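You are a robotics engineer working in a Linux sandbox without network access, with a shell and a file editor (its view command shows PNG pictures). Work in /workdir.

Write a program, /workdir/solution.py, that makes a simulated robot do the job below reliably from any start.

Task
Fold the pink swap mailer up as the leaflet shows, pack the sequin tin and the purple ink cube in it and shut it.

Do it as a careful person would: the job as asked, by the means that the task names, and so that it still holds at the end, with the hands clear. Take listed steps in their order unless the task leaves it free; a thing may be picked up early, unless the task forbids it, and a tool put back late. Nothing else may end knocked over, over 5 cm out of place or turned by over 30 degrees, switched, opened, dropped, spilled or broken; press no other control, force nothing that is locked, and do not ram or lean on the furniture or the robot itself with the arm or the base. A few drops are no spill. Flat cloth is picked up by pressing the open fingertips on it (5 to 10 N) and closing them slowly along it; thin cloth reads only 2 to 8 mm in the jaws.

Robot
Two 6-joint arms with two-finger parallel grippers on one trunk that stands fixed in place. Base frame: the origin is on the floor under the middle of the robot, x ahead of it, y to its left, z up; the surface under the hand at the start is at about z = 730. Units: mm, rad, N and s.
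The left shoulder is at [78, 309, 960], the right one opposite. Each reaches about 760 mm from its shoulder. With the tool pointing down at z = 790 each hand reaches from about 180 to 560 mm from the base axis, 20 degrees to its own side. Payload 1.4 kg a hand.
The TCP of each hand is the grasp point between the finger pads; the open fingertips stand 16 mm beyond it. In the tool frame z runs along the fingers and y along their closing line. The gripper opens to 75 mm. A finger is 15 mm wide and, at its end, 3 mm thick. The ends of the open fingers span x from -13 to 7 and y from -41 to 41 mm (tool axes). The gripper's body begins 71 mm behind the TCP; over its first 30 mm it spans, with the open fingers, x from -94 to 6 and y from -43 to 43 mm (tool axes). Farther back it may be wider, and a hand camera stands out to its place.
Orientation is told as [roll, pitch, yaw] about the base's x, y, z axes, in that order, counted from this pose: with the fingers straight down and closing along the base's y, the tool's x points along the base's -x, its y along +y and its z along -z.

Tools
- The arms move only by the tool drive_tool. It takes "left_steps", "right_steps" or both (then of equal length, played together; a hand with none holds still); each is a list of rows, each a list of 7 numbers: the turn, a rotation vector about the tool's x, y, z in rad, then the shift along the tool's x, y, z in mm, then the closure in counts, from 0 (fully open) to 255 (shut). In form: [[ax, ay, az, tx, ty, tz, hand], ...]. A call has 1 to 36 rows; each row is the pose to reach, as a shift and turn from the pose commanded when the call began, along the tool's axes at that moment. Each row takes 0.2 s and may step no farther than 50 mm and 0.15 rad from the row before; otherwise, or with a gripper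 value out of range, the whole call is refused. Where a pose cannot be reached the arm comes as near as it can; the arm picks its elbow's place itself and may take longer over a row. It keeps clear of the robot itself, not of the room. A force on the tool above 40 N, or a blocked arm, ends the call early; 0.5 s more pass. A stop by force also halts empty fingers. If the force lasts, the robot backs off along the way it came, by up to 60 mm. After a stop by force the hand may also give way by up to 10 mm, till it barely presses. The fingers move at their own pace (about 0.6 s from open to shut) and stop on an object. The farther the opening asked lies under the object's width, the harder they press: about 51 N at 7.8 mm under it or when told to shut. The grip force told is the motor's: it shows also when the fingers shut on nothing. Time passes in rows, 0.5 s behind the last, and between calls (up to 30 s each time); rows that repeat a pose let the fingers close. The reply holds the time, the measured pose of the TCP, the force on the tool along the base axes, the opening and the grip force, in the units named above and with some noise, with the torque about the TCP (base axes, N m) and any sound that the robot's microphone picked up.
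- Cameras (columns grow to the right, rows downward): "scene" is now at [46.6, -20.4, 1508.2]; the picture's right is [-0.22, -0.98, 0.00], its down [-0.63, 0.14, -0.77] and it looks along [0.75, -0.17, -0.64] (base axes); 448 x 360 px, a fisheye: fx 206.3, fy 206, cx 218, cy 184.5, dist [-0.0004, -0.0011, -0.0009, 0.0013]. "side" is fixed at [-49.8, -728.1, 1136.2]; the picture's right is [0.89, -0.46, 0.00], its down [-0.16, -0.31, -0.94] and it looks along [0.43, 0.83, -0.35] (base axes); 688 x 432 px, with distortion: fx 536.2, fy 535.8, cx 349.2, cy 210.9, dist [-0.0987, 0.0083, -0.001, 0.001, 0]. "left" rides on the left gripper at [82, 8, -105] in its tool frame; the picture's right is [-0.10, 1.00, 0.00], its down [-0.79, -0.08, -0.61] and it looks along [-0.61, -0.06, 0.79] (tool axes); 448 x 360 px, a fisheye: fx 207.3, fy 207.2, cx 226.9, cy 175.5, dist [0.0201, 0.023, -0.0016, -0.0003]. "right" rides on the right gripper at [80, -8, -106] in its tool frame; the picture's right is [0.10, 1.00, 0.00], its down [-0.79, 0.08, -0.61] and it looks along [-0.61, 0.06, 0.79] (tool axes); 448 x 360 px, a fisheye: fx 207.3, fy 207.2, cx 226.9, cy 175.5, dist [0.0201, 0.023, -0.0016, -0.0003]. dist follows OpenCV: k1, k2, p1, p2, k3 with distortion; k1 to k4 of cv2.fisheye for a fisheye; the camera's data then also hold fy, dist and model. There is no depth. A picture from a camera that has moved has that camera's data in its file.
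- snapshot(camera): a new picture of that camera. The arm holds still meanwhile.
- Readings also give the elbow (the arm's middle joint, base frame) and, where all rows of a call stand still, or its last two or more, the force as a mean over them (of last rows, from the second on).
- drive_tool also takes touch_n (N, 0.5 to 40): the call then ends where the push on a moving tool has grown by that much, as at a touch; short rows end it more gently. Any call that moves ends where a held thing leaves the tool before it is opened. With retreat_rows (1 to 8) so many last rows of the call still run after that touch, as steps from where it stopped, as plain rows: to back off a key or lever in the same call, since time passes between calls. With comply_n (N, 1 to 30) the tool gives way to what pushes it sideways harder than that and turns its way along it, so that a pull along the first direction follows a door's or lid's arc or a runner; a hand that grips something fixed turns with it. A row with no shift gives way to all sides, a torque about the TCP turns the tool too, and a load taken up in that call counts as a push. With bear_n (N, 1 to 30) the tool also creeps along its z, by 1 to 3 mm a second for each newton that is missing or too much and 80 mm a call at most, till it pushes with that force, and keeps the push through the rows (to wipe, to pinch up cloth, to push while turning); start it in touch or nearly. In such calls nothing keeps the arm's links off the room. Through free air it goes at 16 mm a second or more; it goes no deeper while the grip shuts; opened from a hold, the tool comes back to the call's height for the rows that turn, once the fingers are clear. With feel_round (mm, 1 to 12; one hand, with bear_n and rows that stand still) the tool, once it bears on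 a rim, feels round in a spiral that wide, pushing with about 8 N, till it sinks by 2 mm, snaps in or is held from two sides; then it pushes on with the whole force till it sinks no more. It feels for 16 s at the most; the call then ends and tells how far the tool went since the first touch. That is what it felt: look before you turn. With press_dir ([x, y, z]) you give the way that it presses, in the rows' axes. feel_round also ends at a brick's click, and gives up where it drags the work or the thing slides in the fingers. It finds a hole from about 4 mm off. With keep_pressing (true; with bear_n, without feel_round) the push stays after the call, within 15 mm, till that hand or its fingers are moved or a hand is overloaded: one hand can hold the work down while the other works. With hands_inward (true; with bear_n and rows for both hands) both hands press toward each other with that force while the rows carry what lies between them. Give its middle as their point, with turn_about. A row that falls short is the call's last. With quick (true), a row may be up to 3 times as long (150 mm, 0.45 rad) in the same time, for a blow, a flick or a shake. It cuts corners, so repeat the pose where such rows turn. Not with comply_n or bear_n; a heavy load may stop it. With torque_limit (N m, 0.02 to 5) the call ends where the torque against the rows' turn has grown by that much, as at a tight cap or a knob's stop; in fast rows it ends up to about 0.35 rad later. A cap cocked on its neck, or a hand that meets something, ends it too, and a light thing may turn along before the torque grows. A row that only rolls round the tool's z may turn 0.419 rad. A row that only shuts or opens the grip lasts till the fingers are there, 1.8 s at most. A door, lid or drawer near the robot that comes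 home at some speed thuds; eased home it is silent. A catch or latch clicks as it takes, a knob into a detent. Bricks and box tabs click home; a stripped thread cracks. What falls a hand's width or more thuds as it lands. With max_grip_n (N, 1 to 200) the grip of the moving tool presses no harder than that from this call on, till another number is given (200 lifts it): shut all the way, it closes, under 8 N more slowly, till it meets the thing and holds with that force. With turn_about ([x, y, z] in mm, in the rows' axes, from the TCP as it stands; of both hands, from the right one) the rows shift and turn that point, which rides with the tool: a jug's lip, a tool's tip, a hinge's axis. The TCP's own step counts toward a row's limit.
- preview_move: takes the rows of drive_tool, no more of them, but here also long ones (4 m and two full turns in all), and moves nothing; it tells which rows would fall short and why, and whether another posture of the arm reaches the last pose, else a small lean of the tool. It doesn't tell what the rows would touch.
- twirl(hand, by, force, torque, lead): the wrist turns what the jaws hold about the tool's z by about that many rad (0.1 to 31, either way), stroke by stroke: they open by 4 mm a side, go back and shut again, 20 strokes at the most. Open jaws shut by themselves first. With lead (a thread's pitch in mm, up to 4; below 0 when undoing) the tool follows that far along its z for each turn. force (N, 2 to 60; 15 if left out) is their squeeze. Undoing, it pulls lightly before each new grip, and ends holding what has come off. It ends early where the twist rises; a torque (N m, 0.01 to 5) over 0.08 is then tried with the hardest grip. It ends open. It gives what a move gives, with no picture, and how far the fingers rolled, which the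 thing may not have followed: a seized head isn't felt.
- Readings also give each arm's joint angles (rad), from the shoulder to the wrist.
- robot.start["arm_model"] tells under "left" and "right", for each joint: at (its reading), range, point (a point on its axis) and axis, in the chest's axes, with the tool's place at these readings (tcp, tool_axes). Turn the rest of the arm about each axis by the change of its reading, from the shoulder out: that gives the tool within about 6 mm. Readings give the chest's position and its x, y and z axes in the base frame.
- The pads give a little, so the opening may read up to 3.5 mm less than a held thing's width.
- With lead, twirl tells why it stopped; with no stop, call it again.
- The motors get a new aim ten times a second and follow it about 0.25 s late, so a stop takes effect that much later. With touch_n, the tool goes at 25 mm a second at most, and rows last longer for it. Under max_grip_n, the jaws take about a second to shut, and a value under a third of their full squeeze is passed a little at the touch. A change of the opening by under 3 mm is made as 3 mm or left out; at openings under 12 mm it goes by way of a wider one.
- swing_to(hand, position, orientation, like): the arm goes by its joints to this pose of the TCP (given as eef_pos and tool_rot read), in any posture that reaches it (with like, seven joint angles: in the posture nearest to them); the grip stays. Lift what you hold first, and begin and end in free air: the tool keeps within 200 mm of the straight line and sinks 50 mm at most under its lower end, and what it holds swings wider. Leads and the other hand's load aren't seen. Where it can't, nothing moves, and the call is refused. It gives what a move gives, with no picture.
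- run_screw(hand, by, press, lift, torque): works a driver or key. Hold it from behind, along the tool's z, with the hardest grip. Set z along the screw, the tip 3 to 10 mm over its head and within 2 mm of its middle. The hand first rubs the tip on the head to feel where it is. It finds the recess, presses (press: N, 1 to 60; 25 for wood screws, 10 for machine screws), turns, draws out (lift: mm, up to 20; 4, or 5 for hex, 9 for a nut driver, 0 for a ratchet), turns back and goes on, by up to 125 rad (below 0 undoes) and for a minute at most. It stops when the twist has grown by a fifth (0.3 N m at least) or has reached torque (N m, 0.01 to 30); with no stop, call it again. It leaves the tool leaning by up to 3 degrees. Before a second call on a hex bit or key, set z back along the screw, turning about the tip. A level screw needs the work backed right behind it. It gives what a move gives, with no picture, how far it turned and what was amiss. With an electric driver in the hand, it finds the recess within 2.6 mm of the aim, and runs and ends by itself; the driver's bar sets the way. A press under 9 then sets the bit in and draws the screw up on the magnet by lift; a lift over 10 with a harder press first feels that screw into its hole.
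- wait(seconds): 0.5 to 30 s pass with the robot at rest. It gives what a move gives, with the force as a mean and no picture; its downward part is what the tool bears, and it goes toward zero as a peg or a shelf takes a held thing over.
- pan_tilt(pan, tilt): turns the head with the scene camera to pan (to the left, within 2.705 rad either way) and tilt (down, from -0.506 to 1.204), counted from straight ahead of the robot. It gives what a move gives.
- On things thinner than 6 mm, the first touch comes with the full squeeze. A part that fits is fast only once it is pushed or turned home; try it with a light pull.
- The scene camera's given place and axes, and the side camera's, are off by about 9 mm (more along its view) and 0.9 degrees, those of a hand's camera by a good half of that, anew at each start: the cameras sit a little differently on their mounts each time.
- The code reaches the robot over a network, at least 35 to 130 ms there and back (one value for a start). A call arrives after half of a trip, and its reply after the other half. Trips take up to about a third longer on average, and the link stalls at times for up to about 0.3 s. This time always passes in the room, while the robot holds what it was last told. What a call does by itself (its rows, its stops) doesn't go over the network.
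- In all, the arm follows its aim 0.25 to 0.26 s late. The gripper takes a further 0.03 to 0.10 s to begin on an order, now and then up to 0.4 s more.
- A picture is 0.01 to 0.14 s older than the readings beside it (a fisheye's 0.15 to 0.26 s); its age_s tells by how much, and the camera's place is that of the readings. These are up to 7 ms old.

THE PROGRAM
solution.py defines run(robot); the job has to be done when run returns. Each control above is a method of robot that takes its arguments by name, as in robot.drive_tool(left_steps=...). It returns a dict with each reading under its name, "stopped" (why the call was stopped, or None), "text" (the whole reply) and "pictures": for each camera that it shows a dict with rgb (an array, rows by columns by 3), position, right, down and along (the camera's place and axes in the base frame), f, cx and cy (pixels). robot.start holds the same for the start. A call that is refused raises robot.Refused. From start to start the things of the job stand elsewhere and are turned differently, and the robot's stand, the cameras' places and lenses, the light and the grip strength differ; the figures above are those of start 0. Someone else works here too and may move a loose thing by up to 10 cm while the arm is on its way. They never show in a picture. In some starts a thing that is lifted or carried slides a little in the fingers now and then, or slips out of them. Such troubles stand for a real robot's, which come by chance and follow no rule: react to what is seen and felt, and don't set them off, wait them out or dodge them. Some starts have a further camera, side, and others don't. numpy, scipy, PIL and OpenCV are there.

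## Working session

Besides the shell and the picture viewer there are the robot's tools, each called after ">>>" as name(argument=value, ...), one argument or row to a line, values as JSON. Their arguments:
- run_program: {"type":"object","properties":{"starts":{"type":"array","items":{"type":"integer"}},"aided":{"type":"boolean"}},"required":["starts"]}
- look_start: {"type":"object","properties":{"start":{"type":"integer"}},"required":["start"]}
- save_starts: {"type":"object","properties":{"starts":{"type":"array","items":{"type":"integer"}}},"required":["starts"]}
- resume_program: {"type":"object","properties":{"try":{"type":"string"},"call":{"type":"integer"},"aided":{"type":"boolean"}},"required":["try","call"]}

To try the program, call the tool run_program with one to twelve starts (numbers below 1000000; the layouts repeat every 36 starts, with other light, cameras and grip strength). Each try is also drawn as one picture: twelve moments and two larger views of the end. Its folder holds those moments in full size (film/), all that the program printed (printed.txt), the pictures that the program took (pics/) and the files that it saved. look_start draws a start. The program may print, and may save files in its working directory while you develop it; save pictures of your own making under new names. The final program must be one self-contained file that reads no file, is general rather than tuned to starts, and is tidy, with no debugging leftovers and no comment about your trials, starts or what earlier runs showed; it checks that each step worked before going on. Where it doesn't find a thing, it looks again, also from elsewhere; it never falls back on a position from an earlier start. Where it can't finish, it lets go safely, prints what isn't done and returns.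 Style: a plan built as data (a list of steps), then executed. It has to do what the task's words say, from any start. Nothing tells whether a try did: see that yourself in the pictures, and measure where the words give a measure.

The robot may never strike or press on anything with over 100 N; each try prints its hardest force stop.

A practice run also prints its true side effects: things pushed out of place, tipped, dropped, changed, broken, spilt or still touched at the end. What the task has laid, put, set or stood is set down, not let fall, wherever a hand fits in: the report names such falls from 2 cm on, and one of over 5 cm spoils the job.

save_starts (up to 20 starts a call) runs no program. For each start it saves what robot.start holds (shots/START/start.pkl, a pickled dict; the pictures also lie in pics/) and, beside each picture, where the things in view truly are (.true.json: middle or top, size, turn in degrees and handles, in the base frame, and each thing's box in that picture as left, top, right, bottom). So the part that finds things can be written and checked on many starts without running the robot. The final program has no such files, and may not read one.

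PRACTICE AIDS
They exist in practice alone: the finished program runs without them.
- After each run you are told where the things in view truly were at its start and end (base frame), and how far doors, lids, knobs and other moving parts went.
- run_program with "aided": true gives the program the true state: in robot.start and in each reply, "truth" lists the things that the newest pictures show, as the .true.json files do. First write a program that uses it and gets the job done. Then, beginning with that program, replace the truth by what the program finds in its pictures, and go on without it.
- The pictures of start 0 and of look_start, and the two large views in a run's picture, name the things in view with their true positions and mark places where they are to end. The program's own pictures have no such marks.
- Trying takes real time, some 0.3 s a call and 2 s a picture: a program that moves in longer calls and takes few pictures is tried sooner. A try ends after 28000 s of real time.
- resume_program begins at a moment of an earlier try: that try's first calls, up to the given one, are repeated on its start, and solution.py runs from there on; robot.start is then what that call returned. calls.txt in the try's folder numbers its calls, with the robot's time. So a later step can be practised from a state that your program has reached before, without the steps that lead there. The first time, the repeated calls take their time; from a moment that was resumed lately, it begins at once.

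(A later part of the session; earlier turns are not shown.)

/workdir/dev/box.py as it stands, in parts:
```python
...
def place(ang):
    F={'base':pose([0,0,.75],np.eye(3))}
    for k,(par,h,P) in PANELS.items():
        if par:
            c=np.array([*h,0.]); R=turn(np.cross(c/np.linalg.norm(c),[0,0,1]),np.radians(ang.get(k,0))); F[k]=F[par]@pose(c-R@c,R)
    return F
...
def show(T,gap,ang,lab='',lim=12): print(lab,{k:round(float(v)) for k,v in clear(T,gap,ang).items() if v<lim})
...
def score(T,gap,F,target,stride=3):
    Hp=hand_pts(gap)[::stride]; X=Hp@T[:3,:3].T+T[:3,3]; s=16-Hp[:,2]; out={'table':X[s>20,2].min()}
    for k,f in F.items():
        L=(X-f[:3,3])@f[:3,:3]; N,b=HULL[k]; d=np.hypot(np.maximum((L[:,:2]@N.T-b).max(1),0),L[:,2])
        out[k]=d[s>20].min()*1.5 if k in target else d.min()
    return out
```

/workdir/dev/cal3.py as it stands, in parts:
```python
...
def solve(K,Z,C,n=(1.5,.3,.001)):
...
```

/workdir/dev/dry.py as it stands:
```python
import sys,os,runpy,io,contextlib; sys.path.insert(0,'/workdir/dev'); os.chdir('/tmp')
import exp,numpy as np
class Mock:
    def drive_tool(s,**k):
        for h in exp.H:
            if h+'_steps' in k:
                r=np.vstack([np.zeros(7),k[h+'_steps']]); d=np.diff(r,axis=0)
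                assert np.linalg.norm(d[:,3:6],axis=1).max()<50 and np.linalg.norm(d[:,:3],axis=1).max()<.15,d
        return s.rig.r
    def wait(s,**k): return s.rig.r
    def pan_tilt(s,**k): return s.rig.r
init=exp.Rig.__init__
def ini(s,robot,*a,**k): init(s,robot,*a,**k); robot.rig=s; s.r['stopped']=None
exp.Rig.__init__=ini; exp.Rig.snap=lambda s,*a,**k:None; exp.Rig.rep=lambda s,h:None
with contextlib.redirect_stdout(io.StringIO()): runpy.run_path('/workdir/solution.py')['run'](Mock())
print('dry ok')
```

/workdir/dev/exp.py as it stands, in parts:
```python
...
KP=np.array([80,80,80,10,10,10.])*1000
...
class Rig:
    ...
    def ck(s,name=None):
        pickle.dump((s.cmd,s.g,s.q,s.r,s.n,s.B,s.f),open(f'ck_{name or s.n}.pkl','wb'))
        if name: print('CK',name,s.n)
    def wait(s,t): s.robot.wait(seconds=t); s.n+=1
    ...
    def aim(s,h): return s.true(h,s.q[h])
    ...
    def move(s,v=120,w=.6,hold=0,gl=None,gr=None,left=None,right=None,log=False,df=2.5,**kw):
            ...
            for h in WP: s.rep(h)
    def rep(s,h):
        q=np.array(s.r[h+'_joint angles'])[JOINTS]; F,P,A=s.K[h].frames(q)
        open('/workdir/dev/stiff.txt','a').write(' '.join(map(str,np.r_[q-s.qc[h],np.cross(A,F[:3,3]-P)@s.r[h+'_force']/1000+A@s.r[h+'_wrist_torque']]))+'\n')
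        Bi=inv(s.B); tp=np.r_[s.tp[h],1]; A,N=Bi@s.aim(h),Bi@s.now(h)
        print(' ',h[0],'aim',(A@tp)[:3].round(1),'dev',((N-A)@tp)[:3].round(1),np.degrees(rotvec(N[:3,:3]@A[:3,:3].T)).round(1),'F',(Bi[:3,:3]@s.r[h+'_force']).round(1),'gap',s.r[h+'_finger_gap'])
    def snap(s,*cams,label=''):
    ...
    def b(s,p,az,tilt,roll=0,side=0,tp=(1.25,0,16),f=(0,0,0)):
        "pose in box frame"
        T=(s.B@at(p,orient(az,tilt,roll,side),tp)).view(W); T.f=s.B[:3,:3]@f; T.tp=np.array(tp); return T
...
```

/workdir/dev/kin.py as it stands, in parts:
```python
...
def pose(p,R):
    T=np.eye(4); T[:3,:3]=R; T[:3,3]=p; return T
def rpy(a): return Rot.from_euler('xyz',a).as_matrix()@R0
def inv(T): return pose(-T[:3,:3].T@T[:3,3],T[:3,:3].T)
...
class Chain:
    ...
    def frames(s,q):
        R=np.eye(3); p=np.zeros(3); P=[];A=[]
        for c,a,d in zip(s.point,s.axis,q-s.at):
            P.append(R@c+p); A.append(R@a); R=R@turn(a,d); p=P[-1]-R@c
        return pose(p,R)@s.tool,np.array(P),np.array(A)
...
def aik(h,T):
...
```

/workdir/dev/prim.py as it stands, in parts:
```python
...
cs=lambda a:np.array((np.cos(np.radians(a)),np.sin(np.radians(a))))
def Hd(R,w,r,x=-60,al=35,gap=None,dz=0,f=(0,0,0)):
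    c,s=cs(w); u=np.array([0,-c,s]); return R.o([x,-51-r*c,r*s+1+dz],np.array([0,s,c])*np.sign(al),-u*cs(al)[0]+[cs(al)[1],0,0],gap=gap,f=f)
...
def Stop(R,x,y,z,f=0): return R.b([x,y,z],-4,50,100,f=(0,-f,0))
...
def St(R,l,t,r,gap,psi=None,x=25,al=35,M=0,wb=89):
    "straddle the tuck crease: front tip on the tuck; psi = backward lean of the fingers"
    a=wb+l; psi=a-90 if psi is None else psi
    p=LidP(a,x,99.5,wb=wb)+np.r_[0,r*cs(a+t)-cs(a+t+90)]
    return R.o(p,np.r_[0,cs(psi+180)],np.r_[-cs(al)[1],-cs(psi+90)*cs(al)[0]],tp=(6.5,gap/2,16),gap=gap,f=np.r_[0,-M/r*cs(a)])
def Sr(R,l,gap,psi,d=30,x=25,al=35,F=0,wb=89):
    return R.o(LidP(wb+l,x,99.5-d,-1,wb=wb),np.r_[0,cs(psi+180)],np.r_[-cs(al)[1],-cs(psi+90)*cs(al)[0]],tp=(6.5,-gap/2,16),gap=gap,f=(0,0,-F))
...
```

>>> resume_program(
  try="056_start8",
  call=230,
  aided=true,
)

```text
start 8: the program ran to its end; ended at 413 s after 17 calls; force stops 0; side effects: swap box lid is still touched; swap box left dust is still touched; picture: runs/057_start8/film.png
truly, at the start (base frame, mm): pink swap mailer middle [347.0, 42.0, 731.0], turned -96.0 degrees; sequin tin middle [397.0, -184.0, 739.0], turned -117.0 degrees; pink swap mailer inside top [351.0, 42.0, 732.0], turned -96.0 degrees; purple ink cube middle [545.0, 195.0, 739.0], turned 31.0 degrees; pink swap mailer right inner wall middle [331.0, -114.0, 731.0], turned to -0.0 degrees (shut 90.0, open 0.0); pink swap mailer right wall top middle [334.0, -88.0, 731.0], turned to -0.0 degrees (shut 90.0, open 0.0); pink swap mailer right outer wall middle [336.0, -62.0, 731.0], turned to -0.0 degrees (shut 90.0, open 0.0); pink swap mailer left inner wall middle [363.0, 198.0, 731.0], turned to -0.0 degrees (shut 90.0, open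 0.0); pink swap mailer left wall top middle [360.0, 173.0, 731.0], turned to -0.0 degrees (shut 90.0, open 0.0); pink swap mailer right front ear middle [264.0, -50.0, 731.0], turned to -0.0 degrees (shut 90.0, open 0.0); pink swap mailer left outer wall middle [357.0, 147.0, 731.0], turned to -0.0 degrees (shut 90.0, open 0.0); pink swap mailer left front ear middle [284.0, 149.0, 731.0], turned to -0.0 degrees (shut 90.0, open 0.0); pink swap mailer right back ear middle [410.0, -65.0, 731.0], turned to 0.0 degrees (shut 90.0, open 0.0); pink swap mailer left back ear middle [430.0, 134.0, 731.0], turned to 0.0 degrees (shut 90.0, open 0.0); pink swap mailer front wall middle [273.0, 50.0, 731.0], turned to 0.0 degrees (shut 90.0, open 0.0); pink swap mailer right lid wing middle [488.0, -63.0, 731.0], turned to 0.0 degrees (shut 90.0, open 0.0)
truly, at the end (base frame, mm): pink swap mailer middle [405.0, 8.0, 732.0], turned -106.0 degrees; sequin tin middle [561.0, -282.0, 739.0], turned -117.0 degrees; pink swap mailer inside top [409.0, 6.0, 733.0], turned -106.0 degrees; purple ink cube middle [499.0, 342.0, 739.0], turned 42.0 degrees; pink swap mailer right lid wing middle [398.0, -64.0, 817.0], turned to 94.4 degrees (shut 90.0, open 0.0); pink swap mailer back wall middle [455.0, -6.0, 755.0], turned to 91.0 degrees (shut 90.0, open 0.0); pink swap mailer lid middle [433.0, 0.0, 824.0], turned to 27.4 degrees (shut 90.0, open 0.0); pink swap mailer right wall top middle [385.0, -69.0, 781.0], turned to 86.9 degrees (shut 90.0, open 0.0); pink swap mailer tuck flap middle [392.0, 11.0, 862.0], turned to 78.6 degrees (shut 90.0, open 0.0); pink swap mailer right inner wall middle [386.0, -66.0, 757.0], turned to 92.2 degrees (shut 90.0, open 0.0); pink swap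 mailer right outer wall middle [384.0, -71.0, 757.0], turned to 89.4 degrees (shut 90.0, open 0.0); pink swap mailer right back ear middle [412.0, -76.0, 754.0], turned to 89.4 degrees (shut 90.0, open 0.0); pink swap mailer right front ear middle [356.0, -60.0, 756.0], turned to 89.4 degrees (shut 90.0, open 0.0); pink swap mailer front wall middle [357.0, 21.0, 757.0], turned to 89.4 degrees (shut 90.0, open 0.0); pink swap mailer left lid wing middle [436.0, 70.0, 818.0], turned to 103.6 degrees (shut 90.0, open 0.0); pink swap mailer left inner wall middle [426.0, 80.0, 757.0], turned to 84.9 degrees (shut 90.0, open 0.0)
truly, parts that move: pink swap mailer right inner wall turns from 90 (shut) to 0 (open) degrees: -0 at the start, -0 to 92.2 on the way, 92.2 at the end; pink swap mailer right wall top turns from 90 (shut) to 0 (open) degrees: -0 at the start, -0 to 87 on the way, 86.9 at the end; pink swap mailer right outer wall turns from 90 (shut) to 0 (open) degrees: -0 at the start, -0 to 89.4 on the way, 89.4 at the end; pink swap mailer left inner wall turns from 90 (shut) to 0 (open) degrees: -0 at the start, -0 to 90 on the way, 84.9 at the end; pink swap mailer left wall top turns from 90 (shut) to 0 (open) degrees: -0 at the start, -0 to 94.3 on the way, 94.3 at the end; pink swap mailer right front ear turns from 90 (shut) to 0 (open) degrees: -0 at the start, -0 to 89.4 on the way, 89.4 at the end; pink swap mailer left outer wall turns from 90 (shut) to 0 (open) degrees: -0 at the start, -0 to 89.5 on the way, 89.5 at the end; pink swap mailer left front ear turns from 90 (shut) to 0 (open) degrees: -0 at the start, -0 to -0 on the way, -0 at the end
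  r aim [ 25.   14.3 138.5] dev [ 1.7  0.  -0.9] [-0.1 -0.3  0. ] F [-0.2 -0.5  0.3] gap 35.0
233  ([430.0, -1.0, 731.0], -89.0, 0) BW=90 FW=88 L=6 LIW=84 LLW=94 LOW=89 LWT=94 RIW=92 RLW=94 ROW=89 RWT=86 TF=106
CK strad 233
  r aim [ 25.  -31.   99.4] dev [ 0.2 14.   4.2] [ 2.8  0.4 -0.6] F [-0.2  0.2  1. ] gap 33.5
235  ([430.0, -1.0, 731.0], -89.0, 0) BW=90 FW=88 L=27 LIW=84 LLW=94 LOW=89 LWT=94 RIW=92 RLW=94 ROW=89 RWT=86 TF=122
237  ([428.0, 6.0, 731.0], -94.0, 0) BW=90 FW=89 L=24 LIW=84 LLW=94 LOW=89 LWT=94 RIW=92 RLW=94 ROW=89 RWT=86 TF=126
  l aim [20. 58. 30.] dev [-0.8 -9.  -5.2] [-2.   0.2 -0.5] F [ 0.3  0.5 -0.4] gap 0.0
  r aim [ 25.  -37.1  75.2] dev [-3.6 18.4 10.2] [ 3.6  1.1 -0.8] F [ 0.1 -0.   2.2] gap 32.8
241  ([428.0, 5.0, 731.0], -93.0, 0) BW=91 FW=89 L=31 LIW=84 LLW=95 LWT=94 RFE=89 RIW=92 RLW=94 ROW=89 RWT=87 TF=135
  r aim [ 25.  -40.6  56.2] dev [-4.8 22.5 20.7] [ 4.7  1.8 -1.4] F [-0.1  0.4  1.2] gap 32.8
244  ([427.0, 5.0, 731.0], -93.0, 0) BW=91 FW=89 L=34 LIW=84 LWT=94 RBE=89 RFE=89 RIW=92 RLW=94 ROW=89 RWT=86 TF=133
  l aim [20. 60. 30.] dev [ 0.9 -1.9  2.9] [-0.5 -0.1 -0.4] F [-0.1 -1.   0.2] gap 0.0
  r aim [ 25.  -17.5  53.4] dev [-6.3 19.9 25.5] [ 4.9  1.8 -1. ] F [ 2.6 -1.3  7.6] gap 65.8
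247  ([405.0, 8.0, 732.0], -106.0, 2) BW=91 FW=89 L=27 LIW=84 LLW=103 RBE=89 RFE=89 RIW=92 RLW=94 ROW=89 RWT=86 TF=78
```

View /workdir/dev/sheet.jpg

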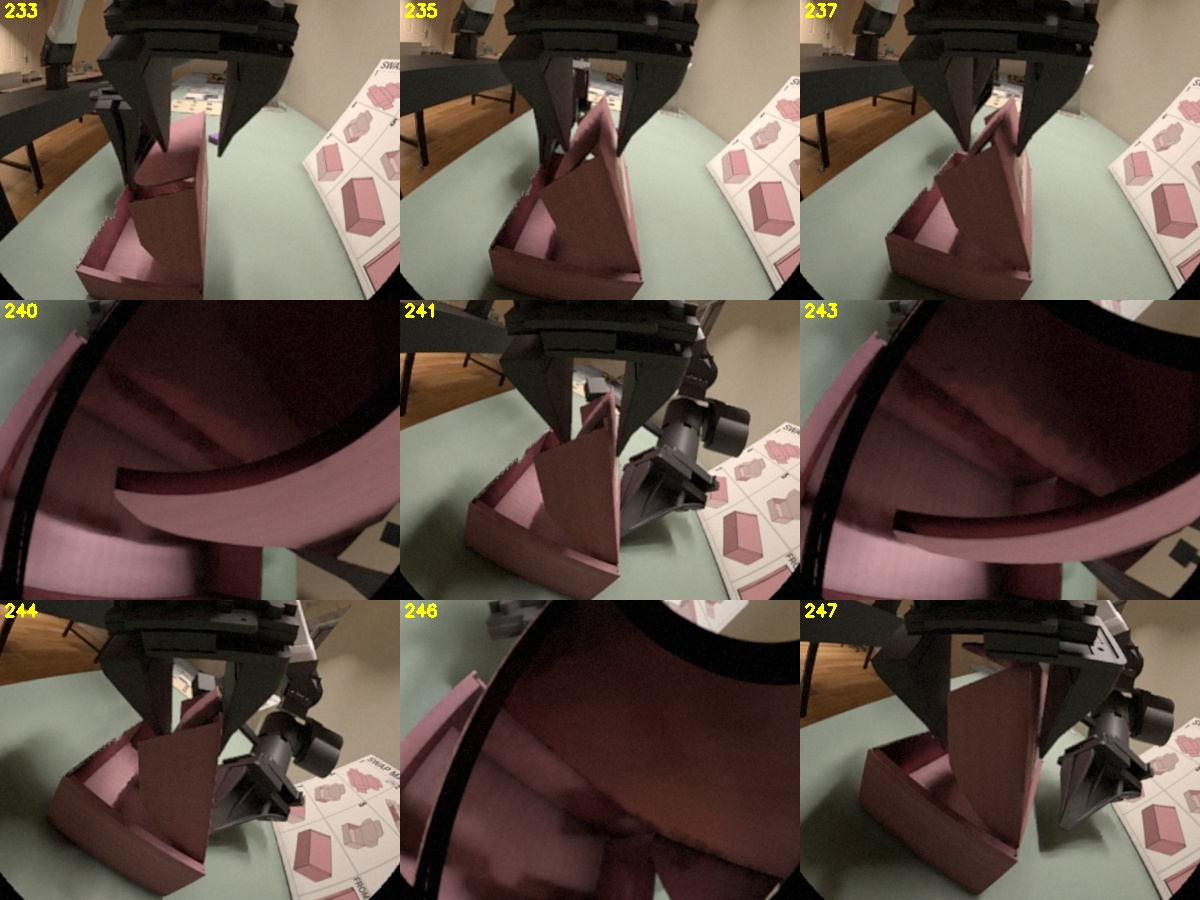

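```bash
cd /workdir && cat > /tmp/t.py <<'E'
import sys; sys.path.insert(0,'/workdir/dev')
from prim import *
from box import show
R=Rig(None,8,('057_start8',233))
A=dict(front=89,back=89); [A.update({s+k:v for k,v in {'front ear':90,'back ear':90,'outer':90,'top':90,'inner':90,'wing':95}.items()}) for s in 'LR']
for l,t in ((5,105),(15,105),(27,122),(27,105)): show(inv(R.B)@Hd(R,89,32,x=-55,al=45),0,dict(A,lid=l,tuck=t),(l,t))
for x in (20,0,-10,-20):
  for l in (10,30,50,70): show(inv(R.B)@Stop(R,x,58,30),0,dict(A,lid=l,tuck=105),(x,l))
E
python3 /tmp/t.py
```

```text
(5, 105) {'front': 0, 'Lfront ear': 1, 'Louter': 2, 'Ltop': 0, 'Linner': 0}
(15, 105) {'front': 0, 'Lfront ear': 1, 'Louter': 2, 'Ltop': 0, 'Linner': 0}
(27, 122) {'front': 0, 'Lfront ear': 1, 'Lwing': 10, 'Louter': 2, 'Ltop': 0, 'Linner': 0}
(27, 105) {'front': 0, 'tuck': 12, 'Lfront ear': 1, 'Lwing': 10, 'Louter': 2, 'Ltop': 0, 'Linner': 0}
(20, 10) {'back': 1, 'lid': 2, 'Lback ear': 7, 'Lwing': 2, 'Louter': 9, 'Ltop': 6, 'Linner': 6}
(20, 30) {'back': 1, 'lid': 2, 'tuck': 1, 'Lback ear': 7, 'Lwing': 2, 'Louter': 9, 'Ltop': 6, 'Linner': 6}
(20, 50) {'back': 1, 'lid': 2, 'tuck': 6, 'Lback ear': 7, 'Lwing': 3, 'Louter': 9, 'Ltop': 6, 'Linner': 6}
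(20, 70) {'back': 1, 'lid': 2, 'Lback ear': 7, 'Lwing': 5, 'Louter': 9, 'Ltop': 6, 'Linner': 6}
(0, 10) {'back': 1, 'lid': 2, 'Lback ear': 12, 'Lwing': 3, 'Ltop': 11, 'Linner': 10}
(0, 30) {'back': 1, 'lid': 2, 'Lback ear': 12, 'Lwing': 6, 'Ltop': 11, 'Linner': 10}
(0, 50) {'back': 1, 'lid': 2, 'Lback ear': 12, 'Lwing': 8, 'Ltop': 11, 'Linner': 10}
(0, 70) {'back': 1, 'lid': 2, 'Lback ear': 12, 'Lwing': 9, 'Ltop': 11, 'Linner': 10}
(-10, 10) {'back': 1, 'lid': 2, 'Lback ear': 8, 'Lwing': 3, 'Louter': 8, 'Ltop': 7, 'Linner': 7}
(-10, 30) {'back': 1, 'lid': 2, 'Lback ear': 8, 'Lwing': 4, 'Louter': 8, 'Ltop': 7, 'Linner': 7}
(-10, 50) {'back': 1, 'lid': 2, 'Lback ear': 8, 'Lwing': 5, 'Louter': 8, 'Ltop': 7, 'Linner': 7}
(-10, 70) {'back': 1, 'lid': 2, 'Lback ear': 8, 'Lwing': 6, 'Louter': 8, 'Ltop': 7, 'Linner': 7}
(-20, 10) {'back': 1, 'lid': 2, 'Lback ear': 5, 'Lwing': 2, 'Louter': 5, 'Ltop': 5, 'Linner': 4}
(-20, 30) {'back': 1, 'lid': 2, 'Lback ear': 5, 'Lwing': 3, 'Louter': 5, 'Ltop': 5, 'Linner': 4}
(-20, 50) {'back': 1, 'lid': 2, 'Lback ear': 5, 'Lwing': 3, 'Louter': 5, 'Ltop': 5, 'Linner': 4}
(-20, 70) {'back': 1, 'lid': 2, 'Lback ear': 5, 'Lwing': 3, 'Louter': 5, 'Ltop': 5, 'Linner': 4}
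```

```bash
cd /workdir && python3 - <<'E'
s=open('dev/exp.py').read()
s=s.replace("    def rep(s,h):","""    def servo(s,h,n=2,cap=2.5,gain=.9):
        for _ in range(n):
            K=s.K[h]; F,P,A=K.frames(s.q[h]); tp=np.r_[s.tp[h],1]; c=(F@tp)[:3]; J=np.cross(A,c-P)
            e=c-(pose(s.r[h+'_eef_pos'],rpy(s.r[h+'_tool_rot']))@tp)[:3]
            if np.linalg.norm(e)<2: break
            d=gain*np.linalg.solve(J.T@(J/KP[:,None]),e); d*=min(1,cap/np.linalg.norm(d))
            T=s.aim(h).view(W); T.f=s.f[h]+d; T.tp=s.tp[h]; s.move(**{h:T},hold=1)
    def rep(s,h):""")
s=s.replace("'gap',s.r[h+'_finger_gap'])","'f',(Bi[:3,:3]@s.f[h]).round(1),'gap',s.r[h+'_finger_gap'])")
open('dev/exp.py','w').write(s)
s=open('dev/dry.py').read().replace("exp.Rig.rep=","exp.Rig.servo=lambda *a,**k:None; exp.Rig.rep=");open('dev/dry.py','w').write(s)
E
cat > solution.py <<'E'
import sys; sys.path.insert(0,'/workdir/dev')
from prim import *
def run(robot):
    R=Rig(robot,8,('057_start8',233)); B=R.B
    def see(*c): R.snap(*(c or H)); R.B=B
    Stop=lambda x,y,z,f=0:R.b([x,y,z],-35,50,0,f=(0,-f,0))
    def S(l,t,r,gap,psi):
        T=St(R,l,t,r,gap,psi,x=10); T.f=B[:3,:3]@np.r_[0,-1.2*cs(89+l)+.5*cs(179+l)]; return T
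    R.move(left=[Hd(R,89,32,x=-55,al=45,gap=16),Hd(R,89,62,x=-60,al=45,gap=16),Hd(R,89,80,x=-130,al=45,gap=16)]); see('right')
    R.move(left=[R.b([-170,60,70],-20,48),Stop(-110,90,50),Stop(10,75,30),Stop(10,56,30)],gl=255)
    f=0
    for a in ((25,105,28,35,0),(45,105,25,34,5),(60,112,25,33,20),(72,112,25,33,31)):
        T=S(*a); f0=T.f.copy(); T.f=T.f+f
        R.move(right=T,left=Stop(10,55.5,30,max(0,(a[0]-30)/50)),v=40,log=True); R.servo('right'); f=R.f['right']-f0; R.rep('right'); see('right')
    R.ck('in')
    R.move(right=[Sr(R,73,62,18,F=.7,x=10),Sr(R,88,66,18,F=1,x=10)],left=[Stop(10,57,30)]*2,v=30,log=True); see()
    if R.ang.get('L',90)<70: return
    R.move(right=[Sr(R,91,66,18,d=20,F=4,x=10)],left=[Stop(0,75,30)],v=30,log=True); see('right')
    R.move(right=[Sr(R,91,66,18,d=20,F=12,x=10)],v=30,log=True); see('right')
    R.move(right=[Sr(R,91,66,18,d=20,x=10),Sr(R,91,66,18,d=20)+pose([0,0,70],np.eye(3))-np.eye(4)],v=50); see('right'); R.wait(30); see('right')
E
python3 dev/dry.py
```

```text
Traceback (most recent call last):
  File "/workdir/dev/dry.py", line 15, in <module>
    with contextlib.redirect_stdout(io.StringIO()): runpy.run_path('/workdir/solution.py')['run'](Mock())
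                                                    ~~~~~~~~~~~~~~~~~~~~~~~~~~~~~~~~~~~~~~~~~~~~~^^^^^^^^
  File "/workdir/solution.py", line 10, in run
    R.move(left=[R.b([-170,60,70],-20,48),Stop(-110,90,50),Stop(10,75,30),Stop(10,56,30)],gl=255)
    ~~~~~~^^^^^^^^^^^^^^^^^^^^^^^^^^^^^^^^^^^^^^^^^^^^^^^^^^^^^^^^^^^^^^^^^^^^^^^^^^^^^^^^^^^^^^^
  File "/workdir/dev/exp.py", line 50, in move
    s.q[h]=s.ik(h,lerp(P[i],P[i+1],k/n),s.q[h])
           ~~~~^^^^^^^^^^^^^^^^^^^^^^^^^^^^^^^^
  File "/workdir/dev/exp.py", line 36, in ik
    if e>.5: raise RuntimeError(f'no ik {h} {T[:3,3]} {q} {e}')
             ^^^^^^^^^^^^^^^^^^^^^^^^^^^^^^^^^^^^^^^^^^^^^^^^^^
RuntimeError: no ik left [490.62 180.47 811.64] [ 0.05  1.11  0.92  1.49  0.71 -2.06] 4.042837721039342
```

```bash
cd /workdir && cat > /tmp/t.py <<'E'
import sys; sys.path.insert(0,'/workdir/dev')
from prim import *
from box import *
R=Rig(None,8,('057_start8',233))
A=dict(front=89,back=89); [A.update({s+k:v for k,v in {'front ear':90,'back ear':90,'outer':90,'top':90,'inner':90,'wing':95}.items()}) for s in 'LR']
Fs=[place(dict(A,lid=l,tuck=105)) for l in (10,40,70)]
out=[]
for az in range(-40,30,10):
 for lean in (30,40,50,60,70):
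  for roll in range(0,120,15):
    T=R.b([10,56,25],az,lean,roll); m=aik('left',T)[1]
    if m<.1: continue
    S=[score(inv(R.B)@T,0,F,('back',)) for F in Fs]
    out.append((round(min(min(v for k,v in s.items() if k!='back') for s in S),1),round(S[0]['back'],1),az,lean,roll,round(float(m),2)))
for o in sorted(out)[::-1][:14]: print(*o)
E
python3 /tmp/t.py
```

```text
Traceback (most recent call last):
  File "/tmp/t.py", line 14, in <module>
    out.append((round(min(min(v for k,v in s.items() if k!='back') for s in S),1),round(S[0]['back'],1),az,lean,roll,round(float(m),2)))
                ~~~~~^^^^^^^^^^^^^^^^^^^^^^^^^^^^^^^^^^^^^^^^^^^^^^^^^^^^^^^^^^^^
TypeError: type W doesn't define __round__ method
```

```bash
cd /workdir && sed -i 's/T=R.b(\[10,56,25\],az,lean,roll);/T=np.array(R.b([10,56,25],az,lean,roll));/' /tmp/t.py && python3 /tmp/t.py
```

```text
5.6 2.3 -10 60 105 0.51
4.8 5.0 -20 60 30 0.26
4.5 4.3 -10 70 90 0.34
4.5 3.8 -10 60 90 0.51
4.0 3.1 -10 50 90 0.46
2.5 2.4 -10 40 90 0.38
2.4 1.8 -10 50 105 0.48
2.3 2.8 -10 70 75 0.34
1.6 4.3 -10 60 75 0.51
1.5 6.1 -20 60 15 0.42
1.4 3.6 -10 50 75 0.48
1.3 0.3 -10 70 60 0.34
1.0 2.9 -10 40 75 0.38
0.4 5.4 -10 40 45 0.48
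```

```bash
cd /workdir && cat > solution.py <<'E'
import sys; sys.path.insert(0,'/workdir/dev')
from prim import *
def run(robot):
    R=Rig(robot,8,('057_start8',233))
    def S(l,t,r,gap,psi):
        T=St(R,l,t,r,gap,psi,x=0); T.f=R.B[:3,:3]@np.r_[0,-.5*cs(89+l)+.5*cs(179+l)]; return T
    R.move(left=[Hd(R,89,32,x=-55,al=45,gap=16),Hd(R,89,62,x=-60,al=45,gap=16),Hd(R,89,80,x=-130,al=45,gap=16)]); R.snap('right')
    R.move(left=[R.b([-170,-20,70],10,48)],gl=255)
    f=0
    for a in ((25,115,28,32,0),(45,115,27,32,8),(60,115,26,32,22),(73,115,25,32,33)):
        T=S(*a); f0=T.f.copy(); T.f=T.f+f
        R.move(right=T,v=40,log=True); R.servo('right'); f=R.f['right']-f0; R.rep('right'); R.snap('right')
    R.ck('in')
    R.move(right=[Sr(R,73,62,18,F=.7,x=0),Sr(R,88,66,18,F=1,x=0)],v=30,log=True); R.snap(*H)
    if R.ang.get('L',90)<70: return
    R.move(right=[Sr(R,91,66,18,d=20,F=4,x=0)],v=30,log=True); R.snap('right')
    R.move(right=[Sr(R,91,66,18,d=20,F=12,x=0)],v=30,log=True); R.snap('right')
    R.move(right=[Sr(R,91,66,18,d=20,x=0),Sr(R,91,66,18,d=20)+pose([0,0,70],np.eye(3))-np.eye(4)],v=50); R.snap('right'); R.wait(30); R.snap(*H)
E
python3 dev/dry.py
```

```text
dry ok
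```

>>> resume_program(
  try="057_start8",
  call=233,
  aided=true,
)

```text
start 8: the program ran to its end; ended at 451 s after 28 calls; force stops 0; side effects: none; picture: runs/058_start8/film.png
truly, at the start (base frame, mm): pink swap mailer middle [347.0, 42.0, 731.0], turned -96.0 degrees; sequin tin middle [397.0, -184.0, 739.0], turned -117.0 degrees; pink swap mailer inside top [351.0, 42.0, 732.0], turned -96.0 degrees; purple ink cube middle [545.0, 195.0, 739.0], turned 31.0 degrees; pink swap mailer right inner wall middle [331.0, -114.0, 731.0], turned to -0.0 degrees (shut 90.0, open 0.0); pink swap mailer right wall top middle [334.0, -88.0, 731.0], turned to -0.0 degrees (shut 90.0, open 0.0); pink swap mailer right outer wall middle [336.0, -62.0, 731.0], turned to -0.0 degrees (shut 90.0, open 0.0); pink swap mailer left inner wall middle [363.0, 198.0, 731.0], turned to -0.0 degrees (shut 90.0, open 0.0); pink swap mailer left wall top middle [360.0, 173.0, 731.0], turned to -0.0 degrees (shut 90.0, open 0.0); pink swap mailer right front ear middle [264.0, -50.0, 731.0], turned to -0.0 degrees (shut 90.0, open 0.0); pink swap mailer left outer wall middle [357.0, 147.0, 731.0], turned to -0.0 degrees (shut 90.0, open 0.0); pink swap mailer left front ear middle [284.0, 149.0, 731.0], turned to -0.0 degrees (shut 90.0, open 0.0); pink swap mailer right back ear middle [410.0, -65.0, 731.0], turned to 0.0 degrees (shut 90.0, open 0.0); pink swap mailer left back ear middle [430.0, 134.0, 731.0], turned to 0.0 degrees (shut 90.0, open 0.0); pink swap mailer front wall middle [273.0, 50.0, 731.0], turned to 0.0 degrees (shut 90.0, open 0.0); pink swap mailer right lid wing middle [488.0, -63.0, 731.0], turned to 0.0 degrees (shut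 90.0, open 0.0)
truly, at the end (base frame, mm): pink swap mailer middle [436.0, 82.0, 731.0], turned -97.0 degrees; sequin tin middle [561.0, -282.0, 739.0], turned -117.0 degrees; pink swap mailer inside top [440.0, 82.0, 732.0], turned -97.0 degrees; purple ink cube middle [499.0, 342.0, 739.0], turned 42.0 degrees; pink swap mailer left wall top middle [445.0, 161.0, 779.0], turned to 94.3 degrees (shut 90.0, open 0.0); pink swap mailer left lid wing middle [443.0, 153.0, 759.0], turned to 94.9 degrees (shut 90.0, open 0.0); pink swap mailer left outer wall middle [445.0, 163.0, 755.0], turned to 89.5 degrees (shut 90.0, open 0.0); pink swap mailer left inner wall middle [445.0, 158.0, 755.0], turned to 84.9 degrees (shut 90.0, open 0.0); pink swap mailer lid middle [436.0, 82.0, 777.0], turned to 90.8 degrees (shut 90.0, open 0.0); pink swap mailer front wall middle [385.0, 88.0, 755.0], turned to 88.9 degrees (shut 90.0, open 0.0); pink swap mailer right wall top middle [427.0, 4.0, 779.0], turned to 86.9 degrees (shut 90.0, open 0.0); pink swap mailer right lid wing middle [426.0, 12.0, 759.0], turned to 94.8 degrees (shut 90.0, open 0.0); pink swap mailer right inner wall middle [427.0, 7.0, 756.0], turned to 92.2 degrees (shut 90.0, open 0.0); pink swap mailer right outer wall middle [426.0, 2.0, 755.0], turned to 89.4 degrees (shut 90.0, open 0.0); pink swap mailer back wall middle [486.0, 77.0, 755.0], turned to 91.6 degrees (shut 90.0, open 0.0); mailer leaflet middle [768.0, 24.0, 863.0], turned -97.0 degrees
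truly, parts that move: pink swap mailer right inner wall turns from 90 (shut) to 0 (open) degrees: -0 at the start, -0 to 92.2 on the way, 92.2 at the end; pink swap mailer right wall top turns from 90 (shut) to 0 (open) degrees: -0 at the start, -0 to 86.9 on the way, 86.9 at the end; pink swap mailer right outer wall turns from 90 (shut) to 0 (open) degrees: -0 at the start, -0 to 89.4 on the way, 89.4 at the end; pink swap mailer left inner wall turns from 90 (shut) to 0 (open) degrees: -0 at the start, -0 to 84.9 on the way, 84.9 at the end; pink swap mailer left wall top turns from 90 (shut) to 0 (open) degrees: -0 at the start, -0 to 94.3 on the way, 94.3 at the end; pink swap mailer right front ear turns from 90 (shut) to 0 (open) degrees: -0 at the start, -0 to -0 on the way, -0 at the end; pink swap mailer left outer wall turns from 90 (shut) to 0 (open) degrees: -0 at the start, -0 to 89.5 on the way, 89.5 at the end; pink swap mailer left front ear turns from 90 (shut) to 0 (open) degrees: -0 at the start, -0 to -0 on the way, -0 at the end
235  ([431.0, -1.0, 731.0], -90.0, 0) BW=90 FW=89 L=5 LIW=84 LLW=94 LOW=89 LWT=94 RIW=92 RLW=94 ROW=89 RWT=86 TF=105
  r aim [  0.   -7.8 119.2] dev [0.1 0.8 1.2] [0.1 0.1 0.1] F [ 0.6 -1.4  0.8] f [ 0.  -0.3 -0.7] gap 32.2
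  r aim [  0.   -7.8 119.2] dev [0.1 0.8 1.2] [0.1 0.1 0.1] F [ 0.6 -1.4  0.8] f [ 0.  -0.3 -0.7] gap 32.2
238  ([437.0, 17.0, 731.0], -91.0, 0) BW=90 FW=89 L=21 LIW=84 LLW=94 LOW=89 LWT=94 RIW=92 RLW=94 ROW=89 RWT=86 TF=108
  r aim [  0.  -27.9  95.5] dev [0.5 2.4 3.1] [ 0.1  0.2 -0. ] F [0.8 1.3 1.6] f [-0.  -0.  -0.7] gap 32.2
  r aim [  0.  -27.9  95.5] dev [-0.5  0.1  0.1] [-0.   0.2  0.1] F [ 0.8 -0.3  1.1] f [-0.6  0.  -1.7] gap 32.2
241  ([441.0, 32.0, 731.0], -92.0, 0) BW=91 FW=89 L=41 LIW=84 LLW=94 LOW=89 LWT=94 RIW=92 RLW=94 ROW=89 RWT=86 TF=112
  r aim [ -0.  -37.2  74.2] dev [ 1.5 -0.5 -4. ] [-0.5 -0.3 -0.2] F [ 0.5 -0.1  1.5] f [-0.6  0.2 -1.7] gap 32.2
  r aim [ -0.  -37.2  74.2] dev [-0.  -0.3 -0.9] [-0.2 -0.1 -0.1] F [ 0.  -0.2  0.5] f [ 0.5 -0.8  0.6] gap 32.2
245  ([448.0, 46.0, 731.0], -93.0, 0) BW=91 FW=89 L=59 LLW=94 LOW=89 LWT=94 RIW=92 RLW=94 ROW=89 RWT=86 TF=107
  r aim [ -0.  -40.7  54.6] dev [-2.1  2.3  5.4] [ 0.3  0.5 -0.3] F [-0.1  0.3  1.4] f [ 0.5 -0.7  0.7] gap 32.2
  r aim [ -0.  -40.7  54.6] dev [-2.4  2.3  3.7] [ 0.6  0.8 -0.1] F [ 0.2 -0.3  1.4] f [-0.7  0.8 -2.2] gap 32.0
249  ([459.0, 61.0, 731.0], -94.0, 0) BW=91 FW=89 L=67 LLW=94 LOW=89 LWT=94 RIW=92 RLW=94 ROW=89 RWT=86 TF=102
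CK in 249
  r aim [  0.  -17.5  53.4] dev [-1.5  5.7  6.9] [ 1.   0.6 -0.1] F [-0.5  0.9  1.7] f [ 0.  0. -1.] gap 65.2
252  ([460.0, 73.0, 731.0], -96.0, 0) BW=91 FW=89 L=77 LLW=94 LOW=89 LWT=94 RIW=92 RLW=94 ROW=89 RWT=86 TF=99
  r aim [  0.  -27.7  49.7] dev [10.   0.2 -3.8] [-0.4 -1.6 -0.9] F [1.5 0.2 4.1] f [ 0.  0. -4.] gap 65.5
254  ([447.0, 73.0, 731.0], -102.0, 0) BW=91 FW=89 L=90 LIW=84 LLW=94 LOW=89 LWT=94 RIW=92 RLW=94 ROW=89 RWT=86 TF=88
  r aim [  0.  -27.7  49.8] dev [12.1  7.8 -6.9] [ 0.3 -2.1 -1.4] F [ 0.8  1.7 10.3] f [  0.   0. -12.] gap 65.8
256  ([444.0, 73.0, 731.0], -103.0, 0) BW=91 FW=88 L=90 LIW=84 LLW=94 LOW=89 LWT=94 RIW=92 RLW=94 ROW=89 RWT=86 TF=88
258  ([436.0, 82.0, 731.0], -97.0, 0) BW=91 FW=88 L=90 LIW=84 LLW=94 LOW=89 LWT=94 RIW=92 RLW=94 ROW=89 RWT=86 TF=88
261  ([436.0, 82.0, 731.0], -97.0, 0) BW=91 FW=88 L=90 LIW=84 LLW=94 LOW=89 LWT=94 RIW=92 RLW=94 ROW=89 RWT=86 TF=88
```

View /workdir/dev/sheet.jpg

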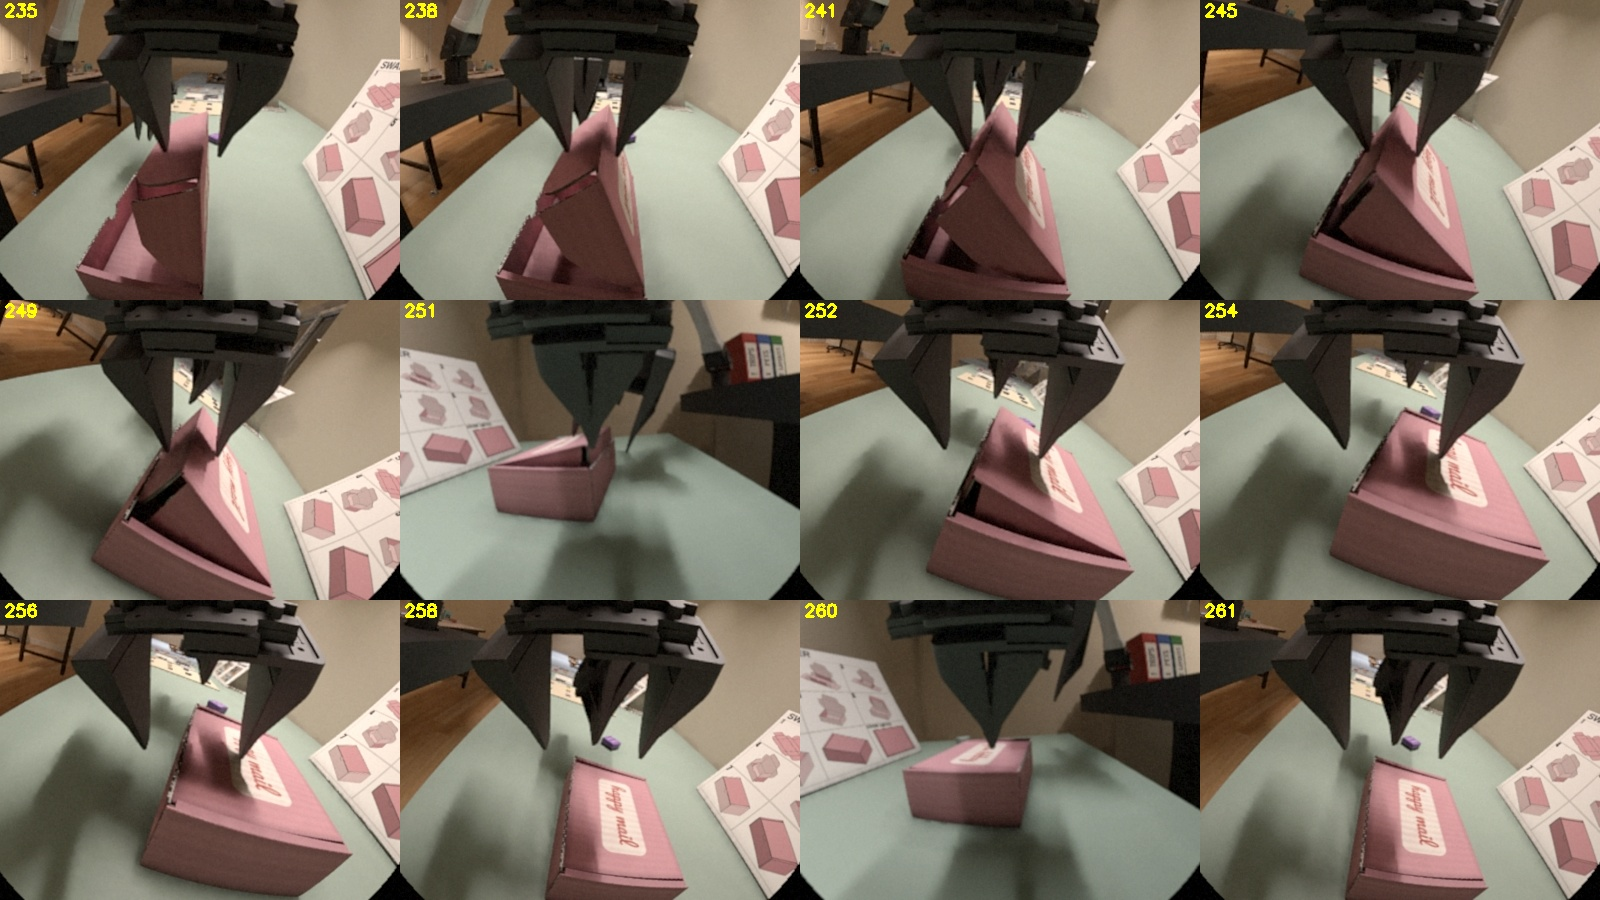

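```bash
cd /workdir; tail -30 runs/058_start8/calls.txt | cut -c1-150 | tail -12
```

```text
250 413.8 s drive_tool
251 413.9 s snapshot
252 413.9 s snapshot
253 415.1 s drive_tool
254 415.1 s snapshot
255 416.7 s drive_tool
256 416.8 s snapshot
257 420.0 s drive_tool
258 420.1 s snapshot
259 450.6 s wait
260 450.7 s snapshot
261 450.8 s snapshot
```

```bash
cd /workdir; ls runs/052_start8 | tr '\n' ' '; ls runs/052_start8/pics | tr '\n' ' '; cat runs/052_start8/pics/$(ls runs/052_start8/pics | grep -v true | grep json | head -1); echo; for d in runs/0*; do echo -n "$(basename $d | cut -c1-3):$(ls $d/pics 2>/dev/null | grep -c png) "; done; echo; cat dev/cal1.py
```

```text
calls.txt ck_165.pkl ck_166.pkl ck_167.pkl ck_168.pkl ck_169.pkl ck_170.pkl ck_171.pkl ck_172.pkl ck_173.pkl ck_174.pkl ck_176.pkl ck_177.pkl ck_178.pkl ck_179.pkl ck_180.pkl ck_181.pkl ck_182.pkl ck_183.pkl ck_184.pkl ck_185.pkl ck_186.pkl ck_187.pkl ck_188.pkl ck_189.pkl ck_190.pkl ck_191.pkl ck_194.pkl ck_ears.pkl ck_side.pkl film film.png pics printed.txt solution.py 212_right.json 212_right.png 215_left.json 215_left.png 219_left.json 219_left.png 221_left.json 221_left.png 225_left.json 225_left.png 226_right.json 226_right.png 231_left.json 231_left.png 233_left.json 233_left.png 236_left.json 236_left.png 238_left.json 238_left.png 240_left.json 240_left.png 243_right.json 243_right.png 244_left.json 244_left.png 245_side.json 245_side.png {"position": [304.9, -81.2, 806.4], "right": [-0.0759, 0.9968, -0.0256], "down": [0.3884, 0.0533, 0.92], "along": [0.9184, 0.0598, -0.3912], "f": 207.3, "cx": 226.9, "cy": 175.5, "fy": 207.2, "dist": [0.0201, 0.023, -0.0016, -0.0003], "model": "fisheye", "age_s": 0.197}
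003:16 004:4 004:4 004:4 005:65 005:65 006:16 007:20 008:8 009:12 010:0 011:11 012:24 013:10 014:9 015:9 016:13 017:13 018:6 019:1 020:4 021:9 022:8 023:13 024:18 025:22 026:2 027:6 028:17 029:36 030:27 031:18 032:9 033:4 033:4 034:9 035:8 036:14 037:19 038:14 039:8 040:23 041:15 042:10 043:10 044:9 045:6 046:9 047:9 048:19 049:12 050:7 051:7 052:14 053:17 054:20 055:16 056:7 057:10 058:13 
from tmpl import *
from kin import *
out={}
for st in (2,8):
    s,m,log,sc=pickle.load(open(f'../runs/005_start{st}/log.pkl','rb'))
    B=boxT(m)
    for h in ('left','right'):
        K=chain(s,h); L=[l for l in log if l[0]==h]
        Q=[np.array(l[2][h+'_joint angles'])[JOINTS] for l in L]
        TR=[pose(l[2][h+'_eef_pos'],rpy(l[2][h+'_tool_rot'])) for l in L]
        print(st,h,'fk-read',np.abs([K.fk(q)[:3,3]-T[:3,3] for q,T in zip(Q,TR)]).max(0),'cmd-read',np.mean([l[1][:3,3]-T[:3,3] for l,T in zip(L,TR)],0),np.std([l[1][:3,3]-T[:3,3] for l,T in zip(L,TR)],0))
        M=[inv(T)@camT(l[3]) for l,T in zip(L,TR)]
        print(' mount',np.mean([x[:3,3] for x in M],0),np.std([x[:3,3] for x in M],0)); M=M[0]
        def model(x,q): return K.fk(q+x[:6])@M@delta(np.eye(4),x[6:12])
        x=np.zeros(12)
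        for it in range(3):
            F=[fit(l[3],B,model(x,q))+(fit.last,) for l,q in zip(L,Q)]
            ok=[i for i,f in enumerate(F) if f[1]>0.35 and f[2]<0.5]
            def res(x):
                r=[]
                for i in ok:
                    T=model(x,Q[i]); r.append(np.r_[F[i][0][:3,3]-T[:3,3],200*rotvec(F[i][0][:3,:3]@T[:3,:3].T)])
                return np.array(r)
            x=least_squares(lambda x:np.r_[res(x).ravel(),x[6:9]/0.01,x[9:]/5],x,loss='soft_l1').x
        r=res(x)
        print(' n',len(ok),'px',np.median([f[2] for f in F]).round(2),'off',np.degrees(x[:6]),'mount',np.degrees(x[6:9]),x[9:],'res',r.std(0)*[1,1,1,.286,.286,.286])
        out[st,h]=(K,M,x,[(i,K.ik(TR[i],Q[i])[0],F[i][0]) for i in ok],Q,[F[i][3] for i in ok],L[0][3])
pickle.dump(out,open('/tmp/cal1.pkl','wb'))
```

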